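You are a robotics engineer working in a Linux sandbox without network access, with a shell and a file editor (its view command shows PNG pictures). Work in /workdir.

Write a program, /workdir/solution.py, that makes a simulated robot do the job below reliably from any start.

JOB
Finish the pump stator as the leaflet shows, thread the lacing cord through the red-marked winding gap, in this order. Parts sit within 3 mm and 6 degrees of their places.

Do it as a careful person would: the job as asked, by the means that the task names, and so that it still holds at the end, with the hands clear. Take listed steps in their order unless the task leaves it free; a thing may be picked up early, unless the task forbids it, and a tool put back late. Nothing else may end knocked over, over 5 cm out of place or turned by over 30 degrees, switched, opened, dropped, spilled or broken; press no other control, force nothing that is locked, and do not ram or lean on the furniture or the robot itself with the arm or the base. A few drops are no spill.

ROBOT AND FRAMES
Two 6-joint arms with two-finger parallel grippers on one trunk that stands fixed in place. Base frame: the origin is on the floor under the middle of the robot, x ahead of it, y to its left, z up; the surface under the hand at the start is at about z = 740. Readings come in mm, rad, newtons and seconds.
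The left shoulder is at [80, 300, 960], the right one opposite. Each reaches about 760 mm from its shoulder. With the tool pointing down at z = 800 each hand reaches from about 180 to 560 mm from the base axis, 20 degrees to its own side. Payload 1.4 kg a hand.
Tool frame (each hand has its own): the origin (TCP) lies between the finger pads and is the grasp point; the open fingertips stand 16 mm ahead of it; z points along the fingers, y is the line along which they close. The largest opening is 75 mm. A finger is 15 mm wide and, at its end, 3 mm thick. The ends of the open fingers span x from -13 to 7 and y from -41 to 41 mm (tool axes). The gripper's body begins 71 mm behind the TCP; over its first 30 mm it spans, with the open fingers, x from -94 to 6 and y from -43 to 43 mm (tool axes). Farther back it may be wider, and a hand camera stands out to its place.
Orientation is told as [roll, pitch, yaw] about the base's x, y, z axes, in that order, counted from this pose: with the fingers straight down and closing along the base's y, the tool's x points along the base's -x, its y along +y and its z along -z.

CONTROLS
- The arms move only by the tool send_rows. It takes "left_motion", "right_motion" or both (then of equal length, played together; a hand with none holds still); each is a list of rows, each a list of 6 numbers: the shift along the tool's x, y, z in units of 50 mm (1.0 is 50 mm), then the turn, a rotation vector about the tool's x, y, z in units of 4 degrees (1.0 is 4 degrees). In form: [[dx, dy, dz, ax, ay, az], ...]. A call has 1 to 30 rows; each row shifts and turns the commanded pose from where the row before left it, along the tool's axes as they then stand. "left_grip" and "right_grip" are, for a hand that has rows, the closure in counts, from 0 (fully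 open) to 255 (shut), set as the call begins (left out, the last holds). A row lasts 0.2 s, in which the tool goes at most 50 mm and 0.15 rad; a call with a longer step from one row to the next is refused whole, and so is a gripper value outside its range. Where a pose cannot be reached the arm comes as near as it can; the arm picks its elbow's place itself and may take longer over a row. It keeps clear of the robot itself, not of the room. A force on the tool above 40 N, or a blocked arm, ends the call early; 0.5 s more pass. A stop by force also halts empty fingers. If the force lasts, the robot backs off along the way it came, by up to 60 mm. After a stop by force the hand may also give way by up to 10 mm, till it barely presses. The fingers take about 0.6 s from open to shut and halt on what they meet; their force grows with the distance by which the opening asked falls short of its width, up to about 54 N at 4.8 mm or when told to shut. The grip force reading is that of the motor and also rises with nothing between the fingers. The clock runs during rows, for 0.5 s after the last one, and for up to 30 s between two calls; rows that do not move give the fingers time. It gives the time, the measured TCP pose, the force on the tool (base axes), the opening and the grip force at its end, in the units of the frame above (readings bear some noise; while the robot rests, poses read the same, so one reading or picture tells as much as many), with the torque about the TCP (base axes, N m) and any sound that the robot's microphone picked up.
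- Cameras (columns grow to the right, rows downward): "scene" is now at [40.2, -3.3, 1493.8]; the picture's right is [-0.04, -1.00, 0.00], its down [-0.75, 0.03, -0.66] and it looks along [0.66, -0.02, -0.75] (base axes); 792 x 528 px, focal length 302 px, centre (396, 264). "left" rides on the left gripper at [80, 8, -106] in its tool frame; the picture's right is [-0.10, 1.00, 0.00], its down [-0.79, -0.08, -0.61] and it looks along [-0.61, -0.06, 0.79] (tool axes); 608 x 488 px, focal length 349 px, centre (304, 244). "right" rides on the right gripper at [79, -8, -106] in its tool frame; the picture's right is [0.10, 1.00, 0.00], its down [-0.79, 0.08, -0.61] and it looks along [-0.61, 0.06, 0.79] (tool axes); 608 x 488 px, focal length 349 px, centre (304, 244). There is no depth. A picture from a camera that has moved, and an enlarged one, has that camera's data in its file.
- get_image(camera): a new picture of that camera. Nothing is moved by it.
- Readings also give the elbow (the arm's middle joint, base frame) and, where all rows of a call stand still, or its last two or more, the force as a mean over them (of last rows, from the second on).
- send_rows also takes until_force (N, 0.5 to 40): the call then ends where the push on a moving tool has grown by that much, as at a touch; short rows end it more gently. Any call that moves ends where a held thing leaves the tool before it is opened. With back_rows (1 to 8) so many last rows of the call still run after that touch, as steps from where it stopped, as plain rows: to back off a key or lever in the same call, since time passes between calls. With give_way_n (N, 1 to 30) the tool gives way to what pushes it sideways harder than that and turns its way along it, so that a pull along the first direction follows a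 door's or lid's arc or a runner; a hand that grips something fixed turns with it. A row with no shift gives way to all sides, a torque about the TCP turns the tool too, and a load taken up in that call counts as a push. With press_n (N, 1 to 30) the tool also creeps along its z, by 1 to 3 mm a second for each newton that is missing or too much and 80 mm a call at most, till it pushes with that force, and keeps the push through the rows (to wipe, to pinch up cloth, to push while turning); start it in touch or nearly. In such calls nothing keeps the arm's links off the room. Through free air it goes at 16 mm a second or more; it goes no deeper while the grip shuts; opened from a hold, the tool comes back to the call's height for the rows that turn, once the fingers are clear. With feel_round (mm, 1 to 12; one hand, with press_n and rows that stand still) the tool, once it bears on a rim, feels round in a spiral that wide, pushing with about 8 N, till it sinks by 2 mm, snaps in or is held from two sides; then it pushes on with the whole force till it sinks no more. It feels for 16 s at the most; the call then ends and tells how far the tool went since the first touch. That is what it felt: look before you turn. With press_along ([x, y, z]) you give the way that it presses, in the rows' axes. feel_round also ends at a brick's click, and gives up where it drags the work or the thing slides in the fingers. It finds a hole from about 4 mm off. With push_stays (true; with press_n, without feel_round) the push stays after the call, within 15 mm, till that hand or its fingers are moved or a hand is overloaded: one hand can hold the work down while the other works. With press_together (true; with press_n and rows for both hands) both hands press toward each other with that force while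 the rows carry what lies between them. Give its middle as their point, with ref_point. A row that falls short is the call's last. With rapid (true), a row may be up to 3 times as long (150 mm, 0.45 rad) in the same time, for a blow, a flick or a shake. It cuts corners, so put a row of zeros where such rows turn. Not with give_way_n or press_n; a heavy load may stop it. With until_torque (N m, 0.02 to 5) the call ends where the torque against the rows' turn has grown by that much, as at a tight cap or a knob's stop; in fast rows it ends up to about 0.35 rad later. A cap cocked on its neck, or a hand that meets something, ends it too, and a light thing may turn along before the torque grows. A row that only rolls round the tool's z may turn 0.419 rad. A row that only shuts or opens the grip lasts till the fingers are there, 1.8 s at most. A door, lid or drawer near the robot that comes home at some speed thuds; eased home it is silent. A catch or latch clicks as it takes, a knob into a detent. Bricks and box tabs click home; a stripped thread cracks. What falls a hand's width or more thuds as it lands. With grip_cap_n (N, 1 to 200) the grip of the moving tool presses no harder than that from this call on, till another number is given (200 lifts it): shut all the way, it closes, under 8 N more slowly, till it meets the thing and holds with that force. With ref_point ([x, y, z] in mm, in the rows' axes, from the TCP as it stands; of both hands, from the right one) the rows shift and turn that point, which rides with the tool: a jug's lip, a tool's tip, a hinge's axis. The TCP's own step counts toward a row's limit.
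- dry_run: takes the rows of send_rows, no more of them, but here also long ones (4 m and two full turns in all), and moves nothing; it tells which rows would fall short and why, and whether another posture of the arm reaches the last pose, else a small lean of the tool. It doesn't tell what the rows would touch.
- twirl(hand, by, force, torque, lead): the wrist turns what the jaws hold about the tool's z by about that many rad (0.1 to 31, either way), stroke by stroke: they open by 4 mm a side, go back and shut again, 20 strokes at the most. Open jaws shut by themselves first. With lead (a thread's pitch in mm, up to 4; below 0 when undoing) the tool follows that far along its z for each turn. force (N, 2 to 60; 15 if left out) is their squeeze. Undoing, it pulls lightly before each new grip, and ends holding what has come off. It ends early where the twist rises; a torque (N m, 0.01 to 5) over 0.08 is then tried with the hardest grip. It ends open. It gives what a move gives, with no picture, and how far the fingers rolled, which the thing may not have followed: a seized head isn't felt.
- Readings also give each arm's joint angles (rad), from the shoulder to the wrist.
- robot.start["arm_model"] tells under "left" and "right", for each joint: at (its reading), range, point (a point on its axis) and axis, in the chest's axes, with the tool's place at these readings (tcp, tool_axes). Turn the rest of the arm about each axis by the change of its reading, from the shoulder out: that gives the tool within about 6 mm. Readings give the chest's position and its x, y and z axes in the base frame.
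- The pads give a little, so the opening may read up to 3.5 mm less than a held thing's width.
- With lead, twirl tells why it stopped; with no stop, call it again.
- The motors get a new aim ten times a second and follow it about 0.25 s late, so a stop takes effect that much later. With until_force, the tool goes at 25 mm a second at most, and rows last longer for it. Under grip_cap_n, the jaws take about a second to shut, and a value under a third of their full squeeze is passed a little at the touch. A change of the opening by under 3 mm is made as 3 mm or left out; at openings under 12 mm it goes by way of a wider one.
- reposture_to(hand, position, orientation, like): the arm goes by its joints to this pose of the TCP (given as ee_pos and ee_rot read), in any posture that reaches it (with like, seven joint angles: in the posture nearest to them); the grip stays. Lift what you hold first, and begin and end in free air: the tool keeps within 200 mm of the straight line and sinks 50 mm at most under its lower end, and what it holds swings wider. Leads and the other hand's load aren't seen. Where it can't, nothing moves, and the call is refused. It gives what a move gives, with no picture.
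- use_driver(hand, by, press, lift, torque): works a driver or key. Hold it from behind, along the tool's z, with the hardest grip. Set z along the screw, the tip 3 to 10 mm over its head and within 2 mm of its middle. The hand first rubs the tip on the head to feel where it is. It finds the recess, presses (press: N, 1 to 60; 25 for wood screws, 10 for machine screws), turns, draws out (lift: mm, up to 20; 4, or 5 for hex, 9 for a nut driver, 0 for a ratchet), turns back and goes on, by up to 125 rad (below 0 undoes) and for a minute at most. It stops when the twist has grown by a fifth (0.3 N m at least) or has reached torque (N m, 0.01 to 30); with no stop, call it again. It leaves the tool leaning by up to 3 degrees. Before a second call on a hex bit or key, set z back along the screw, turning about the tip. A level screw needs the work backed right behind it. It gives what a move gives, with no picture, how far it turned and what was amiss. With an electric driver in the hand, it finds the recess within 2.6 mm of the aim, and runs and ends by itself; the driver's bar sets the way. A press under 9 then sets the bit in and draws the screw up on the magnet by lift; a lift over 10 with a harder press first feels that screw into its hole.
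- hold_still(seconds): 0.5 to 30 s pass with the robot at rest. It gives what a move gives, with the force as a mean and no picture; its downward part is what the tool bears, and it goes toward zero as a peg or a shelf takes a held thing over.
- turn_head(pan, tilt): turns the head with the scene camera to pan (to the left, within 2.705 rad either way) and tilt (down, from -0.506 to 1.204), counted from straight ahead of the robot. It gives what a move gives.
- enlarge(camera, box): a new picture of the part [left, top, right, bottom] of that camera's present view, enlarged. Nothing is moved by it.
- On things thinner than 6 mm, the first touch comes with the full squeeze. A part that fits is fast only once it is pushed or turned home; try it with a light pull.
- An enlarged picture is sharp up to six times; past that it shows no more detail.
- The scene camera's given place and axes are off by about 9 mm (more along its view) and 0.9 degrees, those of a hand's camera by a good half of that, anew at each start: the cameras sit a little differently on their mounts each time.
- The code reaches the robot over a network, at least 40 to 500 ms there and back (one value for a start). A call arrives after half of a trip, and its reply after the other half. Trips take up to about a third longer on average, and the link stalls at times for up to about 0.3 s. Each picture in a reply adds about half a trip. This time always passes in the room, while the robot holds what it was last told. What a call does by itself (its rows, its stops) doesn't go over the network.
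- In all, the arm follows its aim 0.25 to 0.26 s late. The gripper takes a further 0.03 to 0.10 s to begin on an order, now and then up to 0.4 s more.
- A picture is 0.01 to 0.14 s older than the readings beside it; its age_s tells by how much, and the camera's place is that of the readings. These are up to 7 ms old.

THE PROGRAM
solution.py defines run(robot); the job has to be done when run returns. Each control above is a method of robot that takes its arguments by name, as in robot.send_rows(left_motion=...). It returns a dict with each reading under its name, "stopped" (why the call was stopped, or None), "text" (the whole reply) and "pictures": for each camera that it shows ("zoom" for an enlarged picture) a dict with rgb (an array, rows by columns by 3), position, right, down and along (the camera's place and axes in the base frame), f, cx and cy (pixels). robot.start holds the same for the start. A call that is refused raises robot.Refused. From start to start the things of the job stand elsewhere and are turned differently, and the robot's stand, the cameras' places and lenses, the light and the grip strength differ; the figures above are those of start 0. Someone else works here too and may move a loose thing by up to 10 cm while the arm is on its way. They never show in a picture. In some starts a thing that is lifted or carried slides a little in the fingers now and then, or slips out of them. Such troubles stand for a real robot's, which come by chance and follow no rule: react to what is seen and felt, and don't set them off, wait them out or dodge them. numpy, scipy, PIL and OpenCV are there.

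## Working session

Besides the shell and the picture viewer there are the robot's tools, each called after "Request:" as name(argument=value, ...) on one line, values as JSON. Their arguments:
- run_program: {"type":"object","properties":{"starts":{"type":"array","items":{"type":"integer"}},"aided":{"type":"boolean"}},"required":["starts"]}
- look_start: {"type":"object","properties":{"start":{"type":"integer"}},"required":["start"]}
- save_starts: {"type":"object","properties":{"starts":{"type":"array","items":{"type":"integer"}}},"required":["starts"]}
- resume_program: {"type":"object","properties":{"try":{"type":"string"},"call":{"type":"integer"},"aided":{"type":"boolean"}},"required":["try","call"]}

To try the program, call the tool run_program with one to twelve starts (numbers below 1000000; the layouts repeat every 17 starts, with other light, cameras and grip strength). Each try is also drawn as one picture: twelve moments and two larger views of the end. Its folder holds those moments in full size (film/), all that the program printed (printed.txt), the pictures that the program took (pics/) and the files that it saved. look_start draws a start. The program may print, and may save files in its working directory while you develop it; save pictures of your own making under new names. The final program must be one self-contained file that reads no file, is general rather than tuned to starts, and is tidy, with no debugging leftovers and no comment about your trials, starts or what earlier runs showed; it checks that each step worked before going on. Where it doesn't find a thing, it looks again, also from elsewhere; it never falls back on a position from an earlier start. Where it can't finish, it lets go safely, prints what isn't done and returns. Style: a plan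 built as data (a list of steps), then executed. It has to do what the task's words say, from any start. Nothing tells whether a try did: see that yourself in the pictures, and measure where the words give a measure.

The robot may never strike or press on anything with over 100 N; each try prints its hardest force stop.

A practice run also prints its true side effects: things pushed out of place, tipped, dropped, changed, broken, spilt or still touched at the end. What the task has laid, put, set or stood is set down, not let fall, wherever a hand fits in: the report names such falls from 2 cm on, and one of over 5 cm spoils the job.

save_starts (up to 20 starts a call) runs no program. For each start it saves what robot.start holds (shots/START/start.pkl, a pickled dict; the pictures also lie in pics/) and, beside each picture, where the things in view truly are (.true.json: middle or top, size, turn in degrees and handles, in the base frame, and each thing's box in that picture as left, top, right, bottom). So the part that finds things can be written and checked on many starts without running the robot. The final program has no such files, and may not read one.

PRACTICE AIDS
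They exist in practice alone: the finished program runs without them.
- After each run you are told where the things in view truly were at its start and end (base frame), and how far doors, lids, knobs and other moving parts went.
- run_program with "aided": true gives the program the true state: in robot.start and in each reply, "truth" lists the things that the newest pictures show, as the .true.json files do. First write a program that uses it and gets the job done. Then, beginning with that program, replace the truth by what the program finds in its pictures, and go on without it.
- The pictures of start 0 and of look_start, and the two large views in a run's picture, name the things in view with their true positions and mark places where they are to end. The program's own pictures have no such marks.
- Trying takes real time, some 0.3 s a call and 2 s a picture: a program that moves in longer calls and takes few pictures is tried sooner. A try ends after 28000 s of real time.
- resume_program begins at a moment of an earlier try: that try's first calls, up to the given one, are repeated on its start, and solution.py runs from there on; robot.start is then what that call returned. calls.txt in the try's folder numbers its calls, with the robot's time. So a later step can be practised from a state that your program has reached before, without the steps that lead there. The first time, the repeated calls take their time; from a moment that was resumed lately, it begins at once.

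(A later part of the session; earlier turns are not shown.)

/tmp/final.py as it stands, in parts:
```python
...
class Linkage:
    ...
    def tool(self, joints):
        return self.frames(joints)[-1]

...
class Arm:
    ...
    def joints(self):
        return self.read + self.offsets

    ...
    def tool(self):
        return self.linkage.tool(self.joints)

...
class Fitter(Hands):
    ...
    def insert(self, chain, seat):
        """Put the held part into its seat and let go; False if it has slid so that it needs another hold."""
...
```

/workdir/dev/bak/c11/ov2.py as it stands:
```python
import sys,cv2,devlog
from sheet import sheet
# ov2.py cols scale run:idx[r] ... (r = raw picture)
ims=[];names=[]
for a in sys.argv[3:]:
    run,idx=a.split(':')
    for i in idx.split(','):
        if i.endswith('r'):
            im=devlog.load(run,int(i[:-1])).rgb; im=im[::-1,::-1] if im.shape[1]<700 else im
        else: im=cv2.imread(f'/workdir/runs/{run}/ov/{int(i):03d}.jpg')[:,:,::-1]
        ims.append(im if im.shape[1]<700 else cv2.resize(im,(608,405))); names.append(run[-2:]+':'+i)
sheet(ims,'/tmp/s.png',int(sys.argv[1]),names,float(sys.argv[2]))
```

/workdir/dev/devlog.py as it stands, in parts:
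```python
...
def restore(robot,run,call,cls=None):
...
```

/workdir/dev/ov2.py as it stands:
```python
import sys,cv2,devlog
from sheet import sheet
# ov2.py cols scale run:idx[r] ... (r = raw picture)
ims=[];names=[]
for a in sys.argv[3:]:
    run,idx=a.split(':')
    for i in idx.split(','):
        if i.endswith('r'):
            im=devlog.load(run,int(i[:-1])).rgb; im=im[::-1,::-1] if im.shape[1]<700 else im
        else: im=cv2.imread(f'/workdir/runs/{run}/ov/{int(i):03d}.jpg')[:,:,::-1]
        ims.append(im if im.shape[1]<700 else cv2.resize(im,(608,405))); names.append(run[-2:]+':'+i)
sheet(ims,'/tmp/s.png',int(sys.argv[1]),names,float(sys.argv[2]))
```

```bash
cd /workdir/dev; grep -n "" /workdir/runs/030_start152/log.txt | awk -F: '$1>0' | sed -n '/===== 13/,/===== 14/p' | grep -v "  settle \|  File \|^[0-9]*:  *\(return\|self\|~\|raise\|chain\|\^\)" | cut -c1-210 | head -120
```

```text
731: 1204 c425 t724 ===== 13 phase separator at -67.5 degrees cpu 164 MB 190 
732: 1204 c425 t724 CHECKPOINT 425 step 13 
733: 1204 c425 t724 route [0, 1] 1.72 14 25 
734: 1209 c426 t730 route [0, 35, 1] 4.36 14 25 
735: 1216 c428 t736 lying phase separator [((0.16), (0.51), ([ -65., -140.,  -89.]), ([-1.  , -0.04,  0.  ])), ((0.15), (0.56), ([ -65., -140.,  -89.]), ([-1.  , -0.06, -0.  ])), ((0.09), (0.33), ([ -40., -144.
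736: 1216 c428 t736 vantage left 0.00 41 [-183.07   82.26  289.64] 
737: 1216 c428 t736 route [0, 1] 1.96 13.59 25 
738: 1222 c430 t741 lying phase separator [((0.1), (0.38), ([ -9.,  80., -89.]), ([ 0.2 , -0.98,  0.  ])), ((0.1), (0.34), ([ -3.,  81., -89.]), ([ 0.19, -0.98,  0.  ])), ((0.07), (0.31), ([ 13.,  78., -89.]), 
739: 1222 c430 t741 route [0, 1] 1.96 13.59 25 
740: 1227 c432 t746 lying phase separator [((0.11), (0.34), ([ -39., -167.,  -89.]), ([-1., -0., -0.])), ((0.1), (0.36), ([-43.,  70., -89.]), ([ 0.7 , -0.71, -0.  ])), ((0.1), (0.34), ([-44.,  67., -89.]), ([ 
741: 1230 c433 t746 lying phase separator [((0.18), (0.6), ([-75., -26., -89.]), ([ 0.36, -0.93,  0.  ])), ((0.17), (0.6), ([-75., -26., -89.]), ([ 0.34, -0.94,  0.  ])), ((0.16), (0.42), ([-53.,  61., -89.]), 
742: 1232 c434 t746 lying phase separator [((0.09), (0.33), ([-20.,  77., -89.]), ([ 0.28, -0.96,  0.  ])), ((0.09), (0.32), ([-43.,  68., -89.]), ([ 0.5 , -0.87,  0.  ])), ((0.09), (0.3), ([-41.,  69., -89.]),
743: 1235 c435 t746 lying phase separator [((0.14), (0.48), ([ -65., -140.,  -89.]), ([-1.  , -0.06, -0.  ])), ((0.13), (0.49), ([ -65., -139.,  -89.]), ([-1., -0., -0.])), ((0.13), (0.47), ([ -65., -163.,  -89
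744: 1237 c436 t746 lying phase separator [((0.14), (0.38), ([-53.,  61., -89.]), ([ 0.69, -0.73,  0.  ])), ((0.12), (0.35), ([-58.,  55., -89.]), ([ 0.72, -0.69, -0.  ])), ((0.11), (0.38), ([-53.,  61., -89.])
745: 1239 c437 t746 lying phase separator [((0.28), (0.84), ([-75., -26., -89.]), ([ 0.35, -0.94,  0.  ])), ((0.26), (0.84), ([-75., -26., -89.]), ([ 0.36, -0.93,  0.  ])), ((0.11), (0.35), ([-18., -77., -89.])
746: 1242 c437 t746 vantage left 0.99 3 [-16.54  -5.07 185.19] 
747: 1244 c437 t746 route [0, 7, 1] 5.77 14 25 
748: 1254 c440 t762 rests 0.00 0 [0. 0. 0. 0. 0. 0.] [ov240]
749: 1254 c440 t762 study [(0, (0.39), (0.45), ([-75.6, -23.7, -89.3]), ([ 1.  , -0.  ,  0.09])), (0, 0.0, 0.0, ([-75. , -25.7, -89. ]), ([ 0., -1.,  0.]))] [ov241]
750: 1254 c440 t762 vantage left 1.00 1 [-143.55  -32.96  112.57] 
751: 1255 c440 t762 route [0, 1] 1.37 14 25 
752: 1259 c442 t766 rests 0.00 0 [0. 0. 0. 0. 0. 0.] [ov242]
753: 1259 c442 t766 study [((0.39), 0.0, 0.0, ([-75.6, -23.7, -89.3]), ([ 1.  , -0.  ,  0.09]))] [ov243]
754: 1259 c442 t766 vantage left 0.00 41 [-146.97   16.41  242.03] 
755: 1259 c442 t766 route [0, 18, 12, 1] 2.22 13.11 25 
756: 1265 c444 t771 lying phase separator [] [ov244]
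757: 1265 c444 t771 vantage left 1.00 1 [-80.55  -0.48 268.94] 
758: 1265 c444 t771 route [0, 1] 0.77 13.11 25 
759: 1269 c446 t774 lying phase separator [((0.11), (0.38), ([ -40., -164.,  -89.]), ([ 1.  , -0.01,  0.  ])), ((0.1), (0.35), ([ -40., -161.,  -89.]), ([-1.  , -0.01, -0.  ])), ((0.1), (0.33), ([ -40., -146., 
760: 1270 c446 t774 vantage left 1.00 1 [-171.41  -85.5   298.35] 
761: 1270 c446 t774 route [0, 44, 1] 1.92 14 25 
762: 1274 c448 t778 lying phase separator [] [ov246]
763: 1274 c448 t778 vantage right 1.00 1 [-140.71 -136.11  299.39] 
764: 1275 c448 t778 route [0, 1] 2.33 14 25 
765: 1281 c450 t783 lying phase separator [] [ov247]
766: 1281 c450 t783 vantage left 1.00 1 [-42.53 -35.86 303.51] 
767: 1281 c450 t783 route [0, 1] 0.72 14 25 
768: 1286 c452 t786 lying phase separator [((0.12), (0.4), ([ 13.,  82., -89.]), ([-0.14, -0.99, -0.  ])), ((0.08), (0.33), ([-78.,  31., -89.]), ([ 0.96, -0.29,  0.  ])), ((0.08), (0.28), ([-57.,  60., -89.]),
769: 1286 c452 t786 vantage right 1.00 1 [ -11.81 -151.46  246.78] 
770: 1286 c452 t786 route [0, 1] 0.75 14 25 
771: 1291 c454 t789 lying phase separator [((0.14), (0.52), ([-90.,  16., -89.]), ([ 0.97, -0.24,  0.  ])), ((0.13), (0.48), ([-84.,   1., -89.]), ([ 1.  ,  0.01, -0.  ])), ((0.1), (0.4), ([ -43., -165.,  -89.]
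772: 1291 c454 t789 route [0, 1] 2.52 14 25 
773: 1296 c455 t793 route [0, 1] 2.75 14 25 
774: 1301 c457 t797 lying phase separator [] [ov250]
775: 1303 c458 t797 lying phase separator [] [ov251]
776: 1305 c459 t797 lying phase separator [] [ov252]
777: 1308 c460 t797 lying phase separator [((0.25), (0.73), ([-76., 483., -89.]), ([-1.  ,  0.01, -0.  ])), ((0.23), (0.69), ([-76., 483., -89.]), ([-1., -0., -0.])), ((0.22), (0.7), ([-76., 476., -89.]), ([ 1.
778: 1308 c460 t797 vantage left 1.00 1 [  3.04 -73.43 218.77] 
779: 1308 c460 t797 route [0, 1] 2.86 14 25 
780: 1313 c462 t804 rests 0.00 0 [0. 0. 0. 0. 0. 0.] [ov254]
781: 1316 c462 t804 study [(0, (0.25), (0.24), ([-75. , 483.8, -89.4]), ([ 1.,  0., -0.])), (0, (0.3), (0.27), ([-75.1, 480.2, -88.6]), ([ 0.01, -1.  ,  0.  ]))] [ov255]
782: 1319 c463 t804 lying phase separator [((0.16), (0.42), ([-53., 469., -89.]), ([ 0.99, -0.11, -0.  ])), ((0.15), (0.41), ([-52., 495., -89.]), ([-1.  , -0.06, -0.  ])), ((0.15), (0.41), ([-113.,  553.,  -89
783: 1322 c464 t804 lying phase separator [((0.19), (0.46), ([ -50., -494.,  -89.]), ([-0.62, -0.79, -0.  ])), ((0.19), (0.44), ([ -50., -494.,  -89.]), ([-0.62, -0.78, -0.  ])), ((0.18), (0.43), ([ -50., -494.
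784: 1325 c465 t804 lying phase separator [((0.15), (0.37), ([ -55., -489.,  -89.]), ([-0.64, -0.77,  0.  ])), ((0.15), (0.38), ([ -55., -489.,  -89.]), ([-0.63, -0.78,  0.  ])), ((0.14), (0.39), ([ -37., -478.
785: 1327 c466 t804 lying phase separator [((0.22), (0.61), ([-115.,  539.,  -89.]), ([ 0.99, -0.16,  0.  ])), ((0.2), (0.55), ([-117.,  528.,  -89.]), ([ 0.99, -0.17,  0.  ])), ((0.16), (0.44), ([-120.,  504.,
786: 1327 c466 t804 vantage left 1.00 1 [-11.8  -67.91 167.09] 
787: 1327 c466 t804 route [0, 1] 0.93 14 25 
788: 1330 c468 t811 rests 0.00 0 [0. 0. 0. 0. 0. 0.] [ov260]
789: 1332 c468 t811 study [(0, (0.38), (0.36), ([-116.5,  539.5,  -88.4]), ([ 1.  ,  0.  , -0.04])), (0, (0.35), (0.33), ([-116.9,  536. ,  -87.6]), ([-0.01, -1.  , -0.08]))] [ov261]
790: 1332 c468 t811 vantage left 1.00 1 [ -27.62 -181.78  153.78] 
791: 1332 c468 t811 route [0, 1] 1.42 14 25 
792: 1337 c470 t816 rests 0.00 0 [0. 0. 0. 0. 0. 0.] [ov262]
793: 1339 c470 t816 study [((0.38), (0.33), (0.36), ([-116.4,  540.3,  -90.6]), ([ 1.  ,  0.  , -0.03]))] [ov263]
794: 1339 c470 t816 TRUTH phase separator [ 123. -425.  -93.] t90 y-12 | pse a22.7 r59.6 z33 t0 y-67 | pse a-22.7 r59.6 z32 t0 y-113 
795: 1386 c471 t816 TROUBLE no grip takes it there Traceback (most recent call last):
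806:arm.Trouble: no grip takes it there
807: [ov264]
808: 1386 c471 t816 CHECKPOINT 471 trouble 
809: 1400 c472 t816 TROUBLE no grip takes it there Traceback (most recent call last):
820:arm.Trouble: no grip takes it there
821: [ov265]
822: 1401 c472 t816 CHECKPOINT 472 trouble 
823: 1419 c473 t816 TROUBLE no grip takes it there Traceback (most recent call last):
834:arm.Trouble: no grip takes it there
835: [ov266]
836: 1419 c473 t816 CHECKPOINT 473 trouble 
837: 1433 c474 t816 TROUBLE no grip takes it there Traceback (most recent call last):
848:arm.Trouble: no grip takes it there
849: [ov267]
850: 1433 c474 t816 CHECKPOINT 474 trouble 
851: 1448 c475 t816 TROUBLE no grip takes it there Traceback (most recent call last):
862:arm.Trouble: no grip takes it there
863: [ov268]
864: 1448 c475 t816 CHECKPOINT 475 trouble 
865: 1463 c476 t816 TROUBLE no grip takes it there Traceback (most recent call last):
876:arm.Trouble: no grip takes it there
877: [ov269]
878: 1463 c476 t816 CHECKPOINT 476 trouble 
879: 1463 c476 t816 GAVE UP phase separator at -67.5 degrees no grip takes it there 
880: 1463 c476 t816 route [0, 1] 1.96 14 25 
881: 1466 c477 t874 ===== 14 red sleeve on its lead cpu 246 MB 190 
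```

```bash
cd /workdir/dev; sed -n '/===== 11/,/===== 12/p' /workdir/runs/030_start152/log.txt | grep -v "  File \|^  *\(return\|self\|~\|raise\|chain\|\^\)\|lying" | cut -c1-250 | head -70; sed -n 245,275p /workdir/runs/030_start152/calls.txt | cut -c1-260
```

```text
  692 c245 t421 ===== 11 phase separator at 22.5 degrees cpu 73 MB 145 
  692 c245 t421 CHECKPOINT 245 step 11 
  693 c245 t421 chain 1.96 [('left', 55)] 0.00 
  693 c245 t421 vantage left 1.00 1 [-105.68  106.48  154.83] 
  693 c245 t421 route [0, 1] 1.81 14 25 
  697 c247 t424 look left phase separator 0.97 89 [-1.52 -3.07  0.89 -0.2  -0.05 -0.08] [1.68 1.84 1.83] [ov104]
  697 c247 t424 route [0, 1] 0.82 10.87 25 
  701 c249 t430   settle [ 0.03 -1.76  0.13] [-2.81  2.41  0.07] 
  702 c250 t430   wide 0.67 -> 0.66 69 [-1.39  0.72  1.41  0.02  0.38 -0.31] 
  702 c250 t430 look left phase separator 0.67 70 [-1.41  0.18  1.05  0.22  0.36 -0.27] [0.13 1.6  0.79] [ov105]
  705 c251 t432   settle [-0.65 -2.06 -0.07] [-2.29  2.61  0.38] 
  706 c252 t434   settle [-0.96 -0.06 -0.45] [-2.17  2.33  0.16] 
  709 c253 t435 closed 0.20 [-0.22  0.96 -0.41 -0.14 -0.28  0.06] [-1.89  2.18  0.64] 
  714 c255 t438   wide 0.46 41 [ 2.45 -6.39  1.27 -6.07 -2.95  0.71] 
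  714 c255 t438 held phase separator 0.66 65 [-0.35 -2.06 -0.22 -2.28  1.02  0.2 ] [ov106]
  715 c255 t438 chain 0.05 [('left', 144)] 0.00 
  715 c255 t438 route [0, 52, 1] 2.40 11.91 25 
  721 c256 t442 STOPPED stopped in row 14 (left hand): the held thing left the tool; the commanded pose is now the measured one 
  721 c256 t442 TEXT ['heard: thud'] 
  722 c257 t442 TROUBLE the left arm was stopped: stopped in row 14 (left hand): the held thing left the tool; the commanded pose is now the measured one Traceback (most recent call last):
    elif self.insert(chain, seat):
arm.Trouble: the left arm was stopped: stopped in row 14 (left hand): the held thing left the tool; the commanded pose is now the measured one
 [ov107]
  722 c257 t442 CHECKPOINT 257 trouble 
  722 c257 t442 chain 0.05 [('left', 144)] 0.00 
  722 c257 t442 route [0, 1] 0.62 12.03 25 
  724 c258 t445 CHECKPOINT 258 approach 
  724 c258 t445 vantage right 0.94 1 [-149.35 -215.6   150.73] 
  725 c258 t445 route [0, 1] 3.23 14 25 
  731 c260 t450 stator right 0.68 392 [-2.98  0.49 -1.78  0.06 -0.12  0.32] [ov108]
  735 c261 t450 stator left 0.63 368 [ 0.23  0.68 -0.33  0.11  0.03 -0.05] [ov109]
  738 c262 t450 stator right 0.69 362 [-0.02 -0.01  0.01  0.04 -0.03 -0.02] [ov110]
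  739 c262 t450   wide 0.00 0 [ 0.  0.  0. -0. -0. -0.] 
  739 c262 t450 held phase separator 0.00 0 [ 0.  0.  0. -0.  0. -0.] [ov111]
  740 c262 t450   wide 0.01 0.07 -> 0.00 0.08 [ 1.21 -2.69  0.48 -1.73 -0.78 -0.01] 
  740 c262 t450 watched 0.01 1 [-0.02  0.03 -0.07  0.01 -0.   -0.03] [ov112]
  740 c262 t450   lead 32.87 [-3.16  4.55  0.  ] lag [-2.58  1.83 -3.69] [ 0.46 -0.01  0.86] 
  742 c263 t457   lead 13.90 [ 0.53 -0.31  0.  ] lag [-1.08 -0.09  1.31] [ 5.49 -0.02  1.26] 
  743 c264 t458   lead 7.99 [ 0.81 -0.45  0.  ] lag [-0.51 -0.32  0.24] [-1.05  0.37 -0.17] 
  744 c265 t459   lead 8.08 [-1.16 -0.33  0.  ] lag [-1.73 -0.5  -3.82] [0.86 0.28 1.14] 
  745 c266 t460   lead 2.98 [-0.29  0.44  0.  ] lag [-1.71  0.1  -2.78] [ 2.18 -0.01  1.35] 
  747 c267 t461   lead 0.10 [0.14 0.2  0.  ] lag [-1.47  0.07 -2.38] [ 2.65 -0.53  0.97] 
  748 c268 t461 stator left 0.63 263 [-0.43 -1.24  0.06  0.1  -0.06 -0.11] [ov113]
  750 c269 t461 stator right 0.61 173 [-0.15 -0.17  0.28  0.04 -0.01 -0.  ] [ov114]
  751 c269 t461   wide 0.03 3 [ 0.17 -0.22 -0.11 -0.17 -0.2   0.06] 
  751 c269 t461 held phase separator 0.03 3 [ 0.15 -0.03 -0.   -0.02 -0.15  0.05] [ov115]
  752 c269 t461   wide 0.13 0.21 -> 0.16 0.24 [ 1.53 -3.64 -5.64  0.5   0.35 -0.07] 
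  752 c269 t461 watched 0.13 17 [ 0.88 -4.   -5.04 -0.29  0.69 -0.37] [ov116]
  752 c269 t461   lead 6.93 [-0.29 -1.22  0.  ] lag [-1.48  0.06 -2.38] [ 2.65 -0.53  0.97] 
  754 c270 t465   lead 3.43 [-0.08 -0.62  0.  ] lag [-1.44 -0.07 -1.88] [1.05 0.24 0.78] 
  755 c271 t467   lead 0.74 [ 0.14 -0.61  0.  ] lag [-1.27 -0.43 -1.68] [2.31 0.07 0.95] 
  756 c272 t467 stator left 0.64 260 [-0.02 -0.57 -0.55 -0.19 -0.04  0.02] [ov117]
  758 c273 t467 stator right 0.63 181 [-0.07 -0.12  0.05  0.03 -0.04 -0.03] [ov118]
  759 c273 t467   wide 0.04 4 [ 0.44 -1.53  0.33 -1.42 -0.51  0.18] 
  759 c273 t467 held phase separator 0.02 2 [ 0.18 -0.06  0.01 -0.04 -0.18  0.07] [ov119]
  759 c273 t467 watched 0.13 15 [ 0.73 -1.31  0.13 -1.04 -0.61  0.1 ] [ov120]
  760 c273 t467 AT 5.32 [-0.08  1.05  0.  ] 
  764 c275 t470 stator left 0.62 251 [-0.11 -0.19 -0.01 -0.01 -0.01  0.04] [ov121]
  766 c276 t470 stator right 0.62 178 [ 0.    0.02 -0.02  0.01 -0.02 -0.01] [ov122]
  766 c276 t470   wide 0.02 2 [ 0.55 -1.86  0.4  -1.72 -0.62  0.22] 
  766 c276 t470 held phase separator 0.00 0 [ 0. -0.  0. -0. -0.  0.] [ov123]
  767 c276 t470 watched 0.17 20 [ 1.91 -2.97 -0.06 -0.27 -0.78 -0.2 ] [ov124]
  767 c276 t470 AT 5.33 [-0.24  0.59  0.  ] 
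  767 c276 t470 CHECKPOINT 276 mouth 
  767 c276 t470   lead 13.33 [ 0.24 -0.59  0.  ] lag [-0.92 -0.67 -1.68] [-2.31  0.58 -0.46] 
  769 c277 t474   lead 11.92 [-0.75  0.    0.  ] lag [-1.67 -0.44 -3.26] [-1.16  0.11  0.46] 
  770 c278 t475   lead 7.72 [ 0.39 -0.33  0.  ] lag [-1.1  -0.73 -2.08] [ 2.56 -0.21  0.88] 
  771 c279 t476   lead 6.72 [-0.43  0.49  0.  ] lag [-1.57 -0.14 -4.06] [0.4  0.19 0.93] 
  772 c280 t478   lead 2.72 [0.11 0.3  0.  ] lag [-1.3  -0.05 -3.07] [ 0.53 -0.1   0.58] 
  773 c281 t479   lead -0.48 [ 0.59 -0.16  0.  ] lag [-0.82 -0.27 -2.38] [ 2.17 -0.14  1.17] 
245 420.9 s enlarge
246 424.4 s send_rows
247 424.5 s enlarge
248 428.3 s send_rows
249 429.9 s send_rows
250 430.0 s enlarge
251 432.3 s send_rows
252 433.7 s send_rows
253 435.4 s send_rows
254 438.0 s send_rows
255 438.1 s enlarge
256 442.5 s send_rows
257 442.6 s enlarge
258 444.9 s send_rows
259 450.0 s send_rows
260 450.1 s enlarge
261 451.7 s enlarge
262 453.4 s enlarge
263 456.6 s send_rows
264 457.8 s send_rows
265 459.0 s send_rows
266 460.1 s send_rows
267 461.3 s send_rows
268 461.4 s enlarge
269 462.4 s enlarge
270 465.4 s send_rows
271 466.6 s send_rows
272 466.6 s enlarge
273 467.6 s enlarge
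274 470.2 s send_rows
275 470.4 s enlarge
```

```bash
cd /workdir/dev; tail -n +1 /workdir/runs/030_start139/log.txt | tail -75 | head -40 | cut -c1-200
```

```text
  791 c259 t502   lead 4.55 [-0.33 -0.01  0.  ] lag [-0.52  0.18  4.29] [ 6.75 -2.81  0.17] 
  793 c260 t503   lead 2.97 [0.29 0.18 0.  ] lag [-0.    0.26  3.39] [ 1.8  -0.7  -0.01] 
  795 c261 t504   lead 2.99 [-0.18  0.02  0.  ] lag [-0.13  0.16  0.89] [-0.89  0.69  0.5 ] 
  797 c262 t506   lead 2.11 [-1.05  0.25  0.  ] lag [-0.94  0.29 -0.7 ] [ 1.68 -0.31  0.61] 
  799 c263 t507   lead -0.49 [-0.51  0.15  0.  ] lag [-1.04  0.4  -0.22] [ 1.69 -0.87  0.67] 
  801 c264 t507 stator left 0.58 104 [ 0.45 -0.24 -0.04 -0.04  0.26  0.04] [ov107]
  801 c264 t507 held slot wedge 0.84 94 [-0.62 -0.25 -0.08 -0.05  0.49 -0.32] [ov108]
  801 c264 t507   lead 6.84 [-0.9   1.22  0.  ] lag [-1.04  0.4  -0.23] [ 1.69 -0.87  0.67] 
  804 c265 t509   lead 6.95 [0.03 0.54 0.  ] lag [-0.49  0.31 -3.29] [-4.69  2.36 -0.11] 
  806 c266 t510   lead 4.44 [-0.18  0.21  0.  ] lag [-0.76  0.41 -3.8 ] [-2.44  1.11  0.51] 
  807 c267 t512   lead 3.09 [-0.85  1.02  0.  ] lag [-1.28  1.05 -4.89] [0.58 0.   0.42] 
  809 c268 t513   lead 0.27 [-0.11  0.51  0.  ] lag [-1.18  1.23 -4.59] [0.32 0.11 0.86] 
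  811 c269 t513 stator left 0.54 127 [ 0.01 -0.48 -0.46  0.03 -0.    0.1 ] [ov109]
  811 c269 t513 held slot wedge 0.88 99 [-0.62 -0.2  -0.07 -0.03  0.48 -0.3 ] [ov110]
  811 c269 t513 AT 4.76 [ 0.08 -0.04  0.  ] 
  811 c269 t513 CHECKPOINT 269 mouth 
  811 c269 t513   lead 12.76 [-0.08  0.04  0.  ] lag [-1.17  1.22 -4.59] [0.32 0.11 0.86] 
  814 c270 t515   lead 8.95 [0.56 0.23 0.  ] lag [-0.7   1.51 -3.8 ] [-1.16  0.72  0.58] 
  816 c271 t516   lead 7.45 [0.62 0.28 0.  ] lag [-0.26  1.73 -5.3 ] [-2.12  1.25  0.91] 
  817 c272 t518   lead 5.49 [-0.41  0.36  0.  ] lag [-0.68  1.9  -6.31] [-0.6   0.27  1.  ] 
  819 c273 t519   lead 0.58 [-0.61  0.31  0.  ] lag [-1.22  2.08 -4.15] [ 2.21 -0.93  0.9 ] 
  820 c274 t519 stator left 0.54 87 [ 0.15  0.31 -0.05  0.01 -0.02  0.11] [ov111]
  820 c274 t519 held slot wedge 0.89 72 [ 0.44 -0.01  0.03  0.05 -0.24 -0.13] [ov112]
  820 c274 t519 ENTRY True -7.33 [ 0.52 -0.94  0.  ] 
  820 c274 t519   lead 12.67 [-0.62  1.03  0.  ] lag [-1.21  2.08 -4.15] [ 2.21 -0.93  0.9 ] 
  823 c275 t521   lead 8.60 [-0.93  1.18  0.  ] lag [-1.36  2.2  -6.35] [0.09 0.09 1.02] 
  825 c276 t522   lead 3.88 [-0.89  0.87  0.  ] lag [-1.45  2.04 -5.9 ] [-5.41  2.26  0.34] 
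  827 c277 t524   lead 3.08 [-0.79  0.76  0.  ] lag [-1.37  1.95 -7.55] [0.14 0.12 1.44] 
  829 c278 t525   lead -0.59 [-0.13  1.65  0.  ] lag [-1.15  3.03 -6.4 ] [-1.63  0.1   0.1 ] 
  829 c278 t525 CHECKPOINT 278 release 
  830 c279 t525 Traceback (most recent call last):
  File "/workdir/dev/drive.py", line 20, in run
    trouble=job.attempt(step)
  File "/workdir/dev/job.py", line 65, in attempt
    return step.action(self, *step.arguments)
           ~~~~~~~~~~~^^^^^^^^^^^^^^^^^^^^^^^
  File "/workdir/dev/work.py", line 240, in fit
    self.place(seat)
    ~~~~~~~~~~^^^^^^
  File "/workdir/dev/work.py", line 229, in place
```

```bash
cd /workdir/runs; grep -l "left the tool" */log.txt; grep -h -A1 "STOPPED" */log.txt | cut -c1-170 | head -40; ls -d */ | wc -l; for d in */; do echo -n "$d:$(wc -l < $d/calls.txt) "; done
```

```text
030_start152/log.txt
   79 c67 t108 STOPPED stopped in row 1 (left hand): the force on the tool passed its limit at 43 N (the readings are from after the stop); the commanded pose is now the 
   79 c67 t108 down [0. 0. 0. 0. 0. 0.] [0.0, 0.0, 0.0, 0.0, 0.0, 0.0] [-2.1 -0.4  3. ] [379.4 331.1 770.4] 
   80 c68 t109 STOPPED stopped in row 2 (left hand): the force on the tool passed its limit at 55 N (the readings are from after the stop); the commanded pose is now the 
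   80 c68 t109 down [0. 0. 0. 0. 0. 0.] [0.0, 0.0, 0.0, 0.0, 0.0, 0.0] [0.  0.  2.7] [379.  330.7 770.4] 
   81 c69 t110 STOPPED stopped in row 2 (left hand): the force on the tool passed its limit at 59 N (the readings are from after the stop); the commanded pose is now the 
   81 c69 t110 down [0. 0. 0. 0. 0. 0.] [0.0, 0.0, 0.0, 0.0, 0.0, 0.0] [ 1.6 -0.2  1.6] [379.1 332.  770.9] 
   82 c70 t111 STOPPED stopped in row 3 (left hand): the force on the tool passed its limit at 56 N (the readings are from after the stop); the commanded pose is now the 
   82 c70 t111 down [0. 0. 0. 0. 0. 0.] [0.0, 0.0, 0.0, 0.0, 0.0, 0.0] [-0.8  0.3  3.9] [378.6 330.8 770.6] 
   83 c71 t113 STOPPED stopped in row 3 (left hand): the force on the tool passed its limit at 56 N (the readings are from after the stop); the commanded pose is now the 
   83 c71 t113 down [0. 0. 0. 0. 0. 0.] [0.0, 0.0, 0.0, 0.0, 0.0, 0.0] [-2.7  0.1  4.9] [377.5 330.7 770.6] 
   84 c72 t114 STOPPED stopped in row 3 (left hand): the force on the tool passed its limit at 49 N (the readings are from after the stop); the commanded pose is now the 
   84 c72 t114 down [0. 0. 0. 0. 0. 0.] [0.0, 0.0, 0.0, 0.0, 0.0, 0.0] [-0.5 -0.8  4.3] [377.3 330.7 770.8] 
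   85 c73 t115 STOPPED stopped in row 3 (left hand): the force on the tool passed its limit at 64 N (the readings are from after the stop); the commanded pose is now the 
   85 c73 t115 down [0. 0. 0. 0. 0. 0.] [0.0, 0.0, 0.0, 0.0, 0.0, 0.0] [-2.  -0.6  0.3] [378.5 331.4 771.1] 
   86 c74 t116 STOPPED stopped in row 3 (left hand): the force on the tool passed its limit at 64 N (the readings are from after the stop); the commanded pose is now the 
   86 c74 t116 down [0. 0. 0. 0. 0. 0.] [0.0, 0.0, 0.0, 0.0, 0.0, 0.0] [-0.1  0.   1.5] [379.4 330.3 772.1] 
   87 c75 t118 STOPPED stopped in row 3 (left hand): the force on the tool passed its limit at 60 N (the readings are from after the stop); the commanded pose is now the 
   87 c75 t118 down [0. 0. 0. 0. 0. 0.] [0.0, 0.0, 0.0, 0.0, 0.0, 0.0] [-0.1  0.2  2.6] [378.1 330.3 771.2] 
   88 c76 t119 STOPPED stopped in row 3 (left hand): the force on the tool passed its limit at 60 N (the readings are from after the stop); the commanded pose is now the 
   88 c76 t119 down [0. 0. 0. 0. 0. 0.] [0.0, 0.0, 0.0, 0.0, 0.0, 0.0] [-1.3 -0.6  3.6] [377.2 330.7 771.1] 
   89 c77 t120 STOPPED stopped in row 3 (left hand): the force on the tool passed its limit at 54 N (the readings are from after the stop); the commanded pose is now the 
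   89 c77 t120 down [0. 0. 0. 0. 0. 0.] [0.0, 0.0, 0.0, 0.0, 0.0, 0.0] [-1.   0.3  2.5] [377.3 330.3 771.3] 
   90 c78 t121 STOPPED stopped in row 3 (left hand): the force on the tool passed its limit at 49 N (the readings are from after the stop); the commanded pose is now the 
   90 c78 t121 side [0. 0. 0. 0. 0. 0.] [0.0, 0.0, 0.0, 0.0, 0.0, 0.0] [-2.7  0.   3.7] [377.2 330.4 771.3] 
   90 c79 t122 STOPPED stopped in row 3 (left hand): the force on the tool passed its limit at 56 N (the readings are from after the stop); the commanded pose is now the 
   90 c79 t122 side [0. 0. 0. 0. 0. 0.] [0.0, 0.0, 0.0, 0.0, 0.0, 0.0] [-1.6 -0.2  3.4] [376.7 330.9 771.3] 
   91 c80 t124 STOPPED stopped in row 3 (left hand): the force on the tool passed its limit at 51 N (the readings are from after the stop); the commanded pose is now the 
   91 c80 t124 side [0. 0. 0. 0. 0. 0.] [0.0, 0.0, 0.0, 0.0, 0.0, 0.0] [-1.3 -0.1  3.4] [376.3 330.2 771.6] 
   92 c81 t125 STOPPED stopped in row 3 (left hand): the force on the tool passed its limit at 52 N (the readings are from after the stop); the commanded pose is now the 
   92 c81 t125 side [0. 0. 0. 0. 0. 0.] [0.0, 0.0, 0.0, 0.0, 0.0, 0.0] [-1.3  0.1  3.1] [375.8 330.6 771.6] 
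   93 c82 t126 STOPPED stopped in row 3 (left hand): the force on the tool passed its limit at 53 N (the readings are from after the stop); the commanded pose is now the 
   93 c82 t126 side [0. 0. 0. 0. 0. 0.] [0.0, 0.0, 0.0, 0.0, 0.0, 0.0] [-0.2  0.   3.1] [376.5 330.9 772.2] 
   94 c83 t127 STOPPED stopped in row 3 (left hand): the force on the tool passed its limit at 49 N (the readings are from after the stop); the commanded pose is now the 
   94 c83 t127 side [0. 0. 0. 0. 0. 0.] [0.0, 0.0, 0.0, 0.0, 0.0, 0.0] [-0.6  0.1  2.8] [376.7 331.2 772.1] 
   95 c84 t129 STOPPED stopped in row 3 (left hand): the force on the tool passed its limit at 59 N (the readings are from after the stop); the commanded pose is now the 
   95 c84 t129 side [0. 0. 0. 0. 0. 0.] [0.0, 0.0, 0.0, 0.0, 0.0, 0.0] [ 1.7 -0.1  0.1] [378.1 331.1 772.9] 
   96 c85 t130 STOPPED stopped in row 3 (left hand): the force on the tool passed its limit at 48 N (the readings are from after the stop); the commanded pose is now the 
   96 c85 t130 side [0. 0. 0. 0. 0. 0.] [0.0, 0.0, 0.0, 0.0, 0.0, 0.0] [-0.9  0.   2.1] [378.4 331.7 772.6] 
   97 c86 t131 STOPPED stopped in row 2 (left hand): the force on the tool passed its limit at 40 N (the readings are from after the stop); the commanded pose is now the 
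   97 c86 t131 up [0. 0. 0. 0. 0. 0.] [0.0, 0.0, 0.0, 0.0, 0.0, 0.0] [-0.3  0.3 -0.5] [379.  332.5 772.1] 
90
002_start0/:8 003_start7/: 004_start7/:43 005_start7/:34 006_start0/:22 007_start16/:52 008_start0/:95 008_start19/:95 008_start24/:260 009_start0/:99 009_start19/:100 010_start0/:344 010_start19/:344 011_start0/:108 012_start0/:46 012_start19/:52 013_start0/:63 014_start0/:42 015_start0/:134 016_start0/:146 016_start18/:109 016_start28/:109 017_start0/:531 017_start18/:238 017_start24/:187 018_start0/:37 018_start10/:200 018_start18/:36 018_start2/:178 018_start24/:34 019_start0/:111 019_start18/:37 019_start24/:92 020_start0/:172 021_start0/:144 022_start20/: 022_start23/: 022_start27/: 022_start33/: 023_start20/:107 023_start23/:58 023_start27/:603 023_start33/:330 024_start34/:78 024_start35/:390 024_start36/:1254 024_start41/:1563 024_start42/:1021 024_start45/:968 024_start46/:60 024_start50/:1318 025_start51/:855 025_start52/:1271 025_start53/:234 025_start54/:1093 025_start55/:929 025_start57/:1391 025_start58/:701 025_start67/:747 026_start101/:139 026_start118/:196 026_start69/:86 026_start71/:140 026_start84/:145 026_start88/:109 027_start121/:745 027_start127/:765 028_start124/:710 028_start126/:822 028_start128/:766 028_start129/:748 028_start130/:750 028_start131/:779 028_start132/:1016 028_start133/:1489 028_start134/:746 028_start135/:879 029_start126/:807 030_start136/:855 030_start137/:697 030_start138/:734 030_start139/:279 030_start142/:835 030_start143/:723 030_start146/:740 030_start147/:746 030_start151/:743 030_start152/:861 030_start154/:720 030_start156/:954 bash: 003_start7//calls.txt: No such file or directory
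bash: 022_start20//calls.txt: No such file or directory
bash: 022_start23//calls.txt: No such file or directory
bash: 022_start27//calls.txt: No such file or directory
bash: 022_start33//calls.txt: No such file or directory
```

```bash
cd /workdir/dev; cat > /tmp/a.py <<'EOF'
import sys; sys.path.insert(0,'/workdir/dev')
import devlog; devlog.STATE['offline']=True
from job import *
job=devlog.restore(None,'030_start152',257,Job)
for a in job.arms: print(a.name,a.tool.round(2),a.opening,a.held, a.joints.round(2))
a=job.arms[0]
print(a.hold.T.round(2), a.hold.width)
print([ (type(p).__name__,p.home[:3,3].round()) for p in job.parts])
EOF
./py /tmp/a.py; ./py ov2.py 4 0.6 030_start152:104,105,106,107; grep -h " closed 0\.\| closed -0\." /workdir/runs/030*/log.txt | cut -c1-120 | head -40
```

```text
left [[ -0.3    0.92   0.25  45.06]
 [  0.65   0.39  -0.65 -45.01]
 [ -0.7   -0.03  -0.72 165.73]
 [  0.     0.     0.     1.  ]] 0.0 <shapes.Separator object at 0x7fe61655c6e0> [-0.24  0.64  0.76  1.22  0.6   0.73]
right [[  -0.81    0.59   -0.   -239.9 ]
 [   0.59    0.81   -0.01 -594.69]
 [  -0.     -0.01   -1.    134.54]
 [   0.      0.      0.      1.  ]] 0.0 None [-0.61  0.09  1.53  1.51  0.01 -0.  ]
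[[-0.02  1.    0.01 -0.15]
 [ 0.83  0.02 -0.56  7.19]
 [-0.56  0.   -0.83 38.64]
 [ 0.    0.    0.    1.  ]] 1
[('BlueSleeve', array([ -68., -391.,  -75.])), ('YellowSleeve', array([ -68., -465.,  -75.])), ('RedSleeve', array([ -68., -428.,  -75.])), ('Separator', array([ -67., -293.,  -83.])), ('Separator', array([ -70., -248.,  -81.])), ('Separator', array([ -67., -342.,  -83.])), ('Wedge', array([-49., 284., -88.])), ('Wedge', array([-48., 140., -88.])), ('Wedge', array([-48., 211., -88.])), ('Wedge', array([-47., 321., -88.])), ('Wedge', array([-49., 176., -88.])), ('Wedge', array([-48., 248., -88.])), ('Bodkin', array([ -68., -134.,  -79.]))]
 1023 c319 t588 closed 0.00 [-1.03  0.11  0.19  0.08 -0.16  0.35] [-0.78  0.61  0.82] 
 1379 c429 t762 closed 0.00 [-1.08 -0.66  0.13 -0.21 -0.07  0.07] [-3.43  3.64  1.58] 
 1438 c441 t789 closed 0.00 [-0.88  1.01  0.08 -0.14 -0.17 -0.25] [-0.17 -0.5   1.22] 
 1600 c490 t865 closed 0.00 [ 0.15  0.31  0.29  0.19  0.1  -0.06] [ 0.46 -0.07  0.29] 
  884 c255 t558 closed 0.00 [-0.14  0.2   0.07  0.08 -0.39  0.14] [-0.2   0.22  0.59] 
 1124 c329 t719 closed 0.00 [ 1.71 -0.79  0.18  0.17  0.25  0.14] [0.07 0.09 0.18] 
 1187 c341 t752 closed 0.00 [-0.39 -0.41  1.    0.02 -0.11 -0.37] [ 0.63 -0.62 -0.08] 
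 1348 c386 t840 closed 0.00 [ 0.8   0.56  0.41 -0.16  0.41 -0.39] [ 0.28 -0.42  0.37] 
  724 c275 t452 closed 0.00 [ 0.53  0.07  0.04  0.21 -0.16  0.08] [ 0.26 -0.34  0.47] 
  904 c340 t558 closed 0.00 [ 0.33 -0.41 -0.32 -0.25  0.35 -0.36] [-0.16 -0.02  0.2 ] 
 1034 c387 t631 closed 0.30 [ 0.29 -0.81 -0.69  0.18 -0.12 -0.56] [-1.34  0.32  0.63] 
  959 c316 t590 closed 0.00 [ 0.1  -0.04  0.35  0.07 -0.29  0.12] [ 1.1  -0.58  0.11] 
 1230 c406 t756 closed 0.00 [ 0.25 -0.33 -0.08  0.04 -0.3  -0.18] [0.74 0.   0.32] 
 1417 c464 t844 closed 0.00 [ 0.15 -0.06 -0.52  0.15 -0.03 -0.17] [ 0.52 -0.42  0.35] 
  816 c265 t522 closed 0.50 [ 0.39  0.61  0.34  0.03 -0.01 -0.17] [0.57 0.07 0.08] 
  969 c311 t608 closed 0.80 [-0.25 -0.38 -0.17  0.16  0.27  0.04] [ 0.95 -0.23  0.53] 
 1060 c326 t656 closed 0.30 [-0.43 -0.02 -0.99 -0.49  0.29 -0.15] [-0.34  1.76  0.06] 
 1126 c341 t697 closed 0.50 [ 0.02 -0.96 -0.56  0.09  0.24  0.  ] [ 0.1  -0.84  0.96] 
 1279 c387 t783 closed 0.50 [ 0.11 -0.12  1.    0.12 -0.01 -0.12] [ 1.33 -0.23 -0.3 ] 
  804 c280 t472 closed 0.00 [-0.08  0.2  -0.3   0.18  0.38 -0.13] [ 0.12 -0.28  0.29] 
  884 c295 t509 closed 0.00 [-0.35 -0.35  0.03  0.13 -0.26  0.19] [0.17 0.46 0.51] 
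 1084 c366 t625 closed 0.00 [-0.6  -0.55 -0.52  0.26  0.31 -0.14] [0.02 0.12 0.55] 
 1228 c409 t697 closed 0.00 [-0.72 -0.37 -0.62  0.22  0.02  0.13] [-0.18 -0.01  0.24] 
  928 c282 t584 closed 0.00 [ 0.35 -0.41 -0.15  0.3   0.32 -0.17] [-0.24  0.11  0.55] 
 1002 c295 t623 closed 0.00 [ 0.6  -0.15 -0.22  0.07  0.13  0.11] [1.54 0.6  0.33] 
 1248 c368 t773 closed 0.00 [-0.79 -0.1   0.28 -0.26 -0.01  0.13] [ 0.45 -0.2   0.15] 
 1421 c413 t863 closed 0.00 [-0.85 -0.69 -0.51 -0.15 -0.32 -0.14] [ 0.81 -0.4  -0.26] 
  870 c302 t521 closed 0.00 [ 1.51  0.27  0.42  0.05 -0.04  0.08] [-1.51  1.55  0.76] 
 1089 c378 t647 closed 0.00 [-0.48 -0.35 -0.63  0.   -0.09 -0.5 ] [-0.12 -0.39  1.04] 
 1243 c425 t724 closed 0.30 [ 1.16  0.34 -0.18  0.06  0.11 -0.28] [ 0.39 -0.3   0.12] 
  709 c253 t435 closed 0.20 [-0.22  0.96 -0.41 -0.14 -0.28  0.06] [-1.89  2.18  0.64] 
  903 c330 t568 closed 0.20 [-1.08  0.18 -0.79 -0.36  0.11  0.08] [0.06 0.05 0.01] 
 1044 c374 t645 closed 0.00 [-0.3  -0.5  -0.04 -0.06 -0.3   0.37] [-0.82  1.16  0.42] 
 1101 c390 t677 closed 0.00 [ 1.03  0.49  0.7  -0.16  0.44 -0.03] [-1.   -0.75  0.02] 
  813 c269 t535 closed 0.30 [ 1.34 -0.41  0.02  0.25 -0.25  0.24] [ 1.24 -0.83  0.23] 
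 1012 c335 t661 closed 0.00 [ 0.02 -0.37 -0.06  0.1  -0.   -0.22] [-0.98  0.22  0.48] 
 1145 c379 t741 closed 0.50 [-0.17  0.37 -0.42  0.13  0.25  0.01] [ 0.59 -0.13  0.44] 
  908 c296 t525 closed 0.10 [-0.18  0.41 -0.14 -0.25  0.33 -0.21] [ 0.73 -0.64  0.59] 
  977 c311 t560 closed 0.00 [-0.57  0.55  0.25  0.1  -0.57  0.21] [1.34 0.44 0.88] 
 1142 c364 t645 closed 0.10 [-0.2  -0.87 -0.58 -0.07  0.28 -0.28] [0.24 0.26 0.34] 
```

View /tmp/s.png

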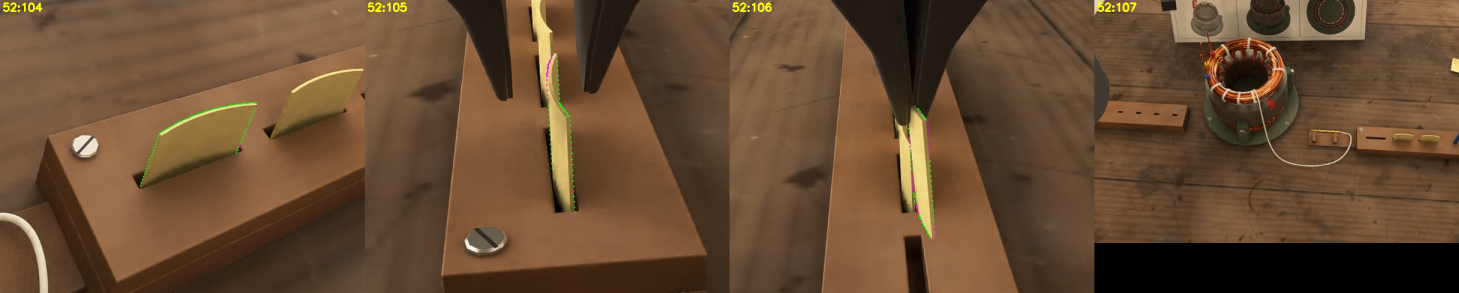

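View /workdir/runs/030_start152/film.png

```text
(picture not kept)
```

```bash
cd /workdir/dev; ./lg 030_start156 "===== 18" 150 200 | grep -v "route\|vantage\|stator \(left\|right\)\|return\|raise\|self\." | head -90
```

```text
 2191 c661 t1168 ===== 18 bodkin in the marked gap cpu 242 MB 166 
 2191 c661 t1168 CHECKPOINT 661 step 18 
 2223 c661 t1168 chain 71.92 [('right', 80), ('left', 184), ('right', 40)] 12.00 
 2249 c663 t1199 look right lacing bodkin 0.85 84 [-0.93 -1.17 -2.72  0.15  0.71  0.54] [1.21 0.58 1.84] [ov325]
 2258 c667 t1207 look right lacing bodkin 0.81 76 [-0.62  0.3   0.78 -0.    0.12 -0.04] [0.18 1.28 0.64] [ov326]
 2265 c670 t1212 closed 1.60 [-0.07  0.24 -0.52  0.09 -0.14 -0.16] [-0.19 -0.23  0.28] 
 2272 c672 t1214   wide 0.66 41 [ 0.24 -0.76 -1.98  0.57 -0.28 -0.04] 
 2272 c672 t1214 held lacing bodkin 0.53 35 [ 0.01  0.04 -0.01 -0.01 -0.   -0.01] [ov327]
 2311 c685 t1234 lying lacing bodkin [((0.3), (0.53), ([ -28., -153.,  -89.]), ([-0.09, -1.  ,  0.  ])), ((0.22), (0.35), ([ -30., -157.,  -89.]), ([-0.09, -1.  ,  0.  ])), ((0.21), (0.42), ([ -29., -
 2319 c687 t1240 rests 0.84 103 [-1.52  1.58 -0.03 -0.03 -0.05  0.43] [ov329]
 2326 c687 t1240 study [(0, (0.72), (0.85), ([ -26. , -150.1,  -96.6]), ([-0.02, -1.  , -0.07])), (0, (0.36), (0.39), ([ -27.3, -150. ,  -91.5]), ([-0.99,  0.  , -0.13])), (0, (0.8), (0.94), ([ -26. ,
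 2341 c689 t1250 rests 0.91 118 [ 1.48 -3.18 -1.52 -0.1   0.05  0.31] [ov331]
 2344 c689 t1250 study [((1.09), (0.55), (0.66), ([ -27. , -149.2,  -93. ]), ([ 0.02,  1.  , -0.01])), ((1.01), (0.5), (0.59), ([ -27.1, -149.2,  -93. ]), ([-0.02, -1.  , -0.01])), ((0.63), (0.43), (0
 2344 c689 t1250 TRUTH lacing bodkin [ -26. -152.  -93.] t90 y-95 
 2352 c689 t1250 chain 13.41 [('right', 152)] 18.00 
 2364 c691 t1262 look right lacing bodkin 0.94 135 [ 1.   -0.9  -4.12  0.15  0.04  0.31] [0.56 0.32 1.54] [ov333]
 2375 c695 t1271 look right lacing bodkin 0.82 82 [-0.65  0.15  1.47 -0.3  -0.05  0.03] [0.19 1.39 0.45] [ov334]
 2381 c698 t1276 closed 1.60 [-1.11 -0.07 -0.1   0.18 -0.24 -0.3 ] [-2.62  0.19  0.52] 
 2388 c700 t1278 held lacing bodkin 0.74 28 [-0.02  0.29 -0.1   0.05  0.03  0.02] [ov335]
 2390 c700 t1278 chain 6.00 [('right', 204)] 18.00 
 2403 c701 t1283 CHECKPOINT 701 approach 
 2423 c705 t1288 held lacing bodkin 0.61 23 [-0.02 -0.02  0.01 -0.   -0.02 -0.04] [ov339]
 2423 c705 t1288 watched 0.92 94 [-0.48 -0.37  1.61  0.13 -0.5  -0.  ] [ov340]
 2442 c711 t1297 held lacing bodkin 0.66 25 [ 0.1   0.23 -0.07  0.03 -0.01  0.11] [ov343]
 2443 c711 t1297 watched 0.95 95 [-0.64 -0.72  0.3  -0.58  0.27  0.01] [ov344]
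 2458 c716 t1303 held lacing bodkin 0.63 24 [ 0.11  0.18 -0.04  0.01 -0.03  0.09] [ov347]
 2458 c716 t1303 watched 0.90 89 [-0.8  -0.92  0.3  -0.38  0.18  0.03] [ov348]
 2458 c716 t1303 AT 5.48 [ 0.12 -0.12  0.15] 
 2458 c716 t1303 CHECKPOINT 716 mouth 
 2481 c723 t1311 held lacing bodkin 0.68 26 [ 0.05 -0.06  0.    0.   -0.03  0.02] [ov351]
 2482 c723 t1311 watched 0.90 54 [-0.25 -0.37 -0.28 -0.71  0.27  0.02] [ov352]
 2482 c723 t1311 ENTRY True -8.26 [-0.12  0.12 -0.25] 
 2505 c729 t1320 CHECKPOINT 729 release 
 2509 c731 t1320 held lacing bodkin 0.74 28 [-0.01 -0.05 -0.02  0.03  0.    0.  ] [ov355]
 2510 c731 t1320 watched 0.93 40 [ 0.1  -0.    0.48  0.27 -0.35 -0.07] [ov356]
 2510 c731 t1320 RELEASE True ((17.533176373571607), ([ 0.12, -0.12,  0.32])) 
 2519 c733 t1325 CHECKPOINT 733 placed 
 2530 c735 t1325 SEATED 0.65 80 [ 3.96  2.21 17.97  3.3  -3.3  89.97] 
 2530 c735 t1325 examine left [ov359]
 2530 c735 t1325 examine right [ov360]
 2530 c735 t1325 TRUTH lbo a-135.0 r63.6 z2 t90 y-139 
 2530 c735 t1325 ===== 19 drawing the bodkin out of the gap cpu 309 MB 171 
 2530 c735 t1325 CHECKPOINT 735 step 19 
 2531 c735 t1325 bore 32 [(22.0), (26.999999999999996)] 9.41 
 2567 c745 t1349 pinch [ov362]
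 2572 c746 t1351 cord 2.70 
 2590 c753 t1358 pushed [ov363]
 2617 c760 t1368 SEATED 0.55 31 [ 3.99 -2.11 -4.39 -3.89  3.86 89.95] 
 2617 c760 t1368 examine left [ov367]
 2617 c760 t1368 examine right [ov368]
 2617 c760 t1368 TRUTH lbo a-135.9 r43.1 z2 t90 y-128 
 2617 c760 t1368 bite 17.04 
 2617 c760 t1368 CHECKPOINT 760 pushed 
 2649 c773 t1394 astride [ 2.8   1.44  0.33  0.18 -0.22  0.02] [5.42 2.77 0.77] [ov370]
 2652 c775 t1396 closed 0.00 [-0.25  0.59 -0.64 -0.29  0.37  0.03] [-0.99 -0.92 -0.22] [ov371]
 2676 c781 t1402 SEATED 0.28 47 [-16.24   6.57  -1.24   1.14  21.45   0.23] 
 2676 c781 t1402 examine left [ov375]
 2676 c781 t1402 examine right [ov376]
 2676 c781 t1402 TRUTH lbo a-140.0 r40.5 z2 t90 y-111 
 2701 c785 t1416 SEATED 0.18 30 [-14.46   6.42  -2.78   1.04  17.94   0.18] 
 2701 c785 t1416 examine left [ov380]
 2701 c785 t1416 examine right [ov381]
 2701 c785 t1416 TRUTH lbo a-140.0 r40.5 z2 t90 y-111 
 2727 c789 t1430 SEATED 0.16 27 [-14.32   6.39  -1.91   1.01  18.05   0.18] 
 2727 c789 t1430 examine left [ov385]
 2727 c789 t1430 examine right [ov386]
 2727 c789 t1430 TRUTH lbo a-140.0 r40.5 z2 t90 y-111 
 2750 c793 t1444 SEATED 0.25 31 [   5.07   -2.35   16.93    0.04  -12.01 -179.6 ] 
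 2750 c793 t1444 examine left [ov390]
 2750 c793 t1444 examine right [ov391]
 2750 c793 t1444 TRUTH lbo a-140.0 r40.5 z2 t90 y-111 
 2758 c794 t1444 TROUBLE the lacing bodkin is not where it should be Traceback (most recent call last):
arm.Lost: the lacing bodkin is not where it should be
 [ov392]
 2758 c794 t1444 CHECKPOINT 794 trouble 
 2768 c796 t1444 SEATED 0.28 36 [  5.12  -2.92  15.57   0.04  13.08 179.52] 
 2768 c796 t1444 examine left [ov395]
 2768 c796 t1444 examine right [ov396]
 2768 c796 t1444 TRUTH lbo a-140.0 r40.5 z2 t90 y-111 
 2795 c800 t1470 SEATED 0.28 36 [ 5.04 -2.67 15.65 -5.66 -0.02  0.  ] 
 2795 c800 t1470 examine left [ov400]
 2795 c800 t1470 examine right [ov401]
 2795 c800 t1470 TRUTH lbo a-140.0 r40.5 z2 t90 y-111 
```

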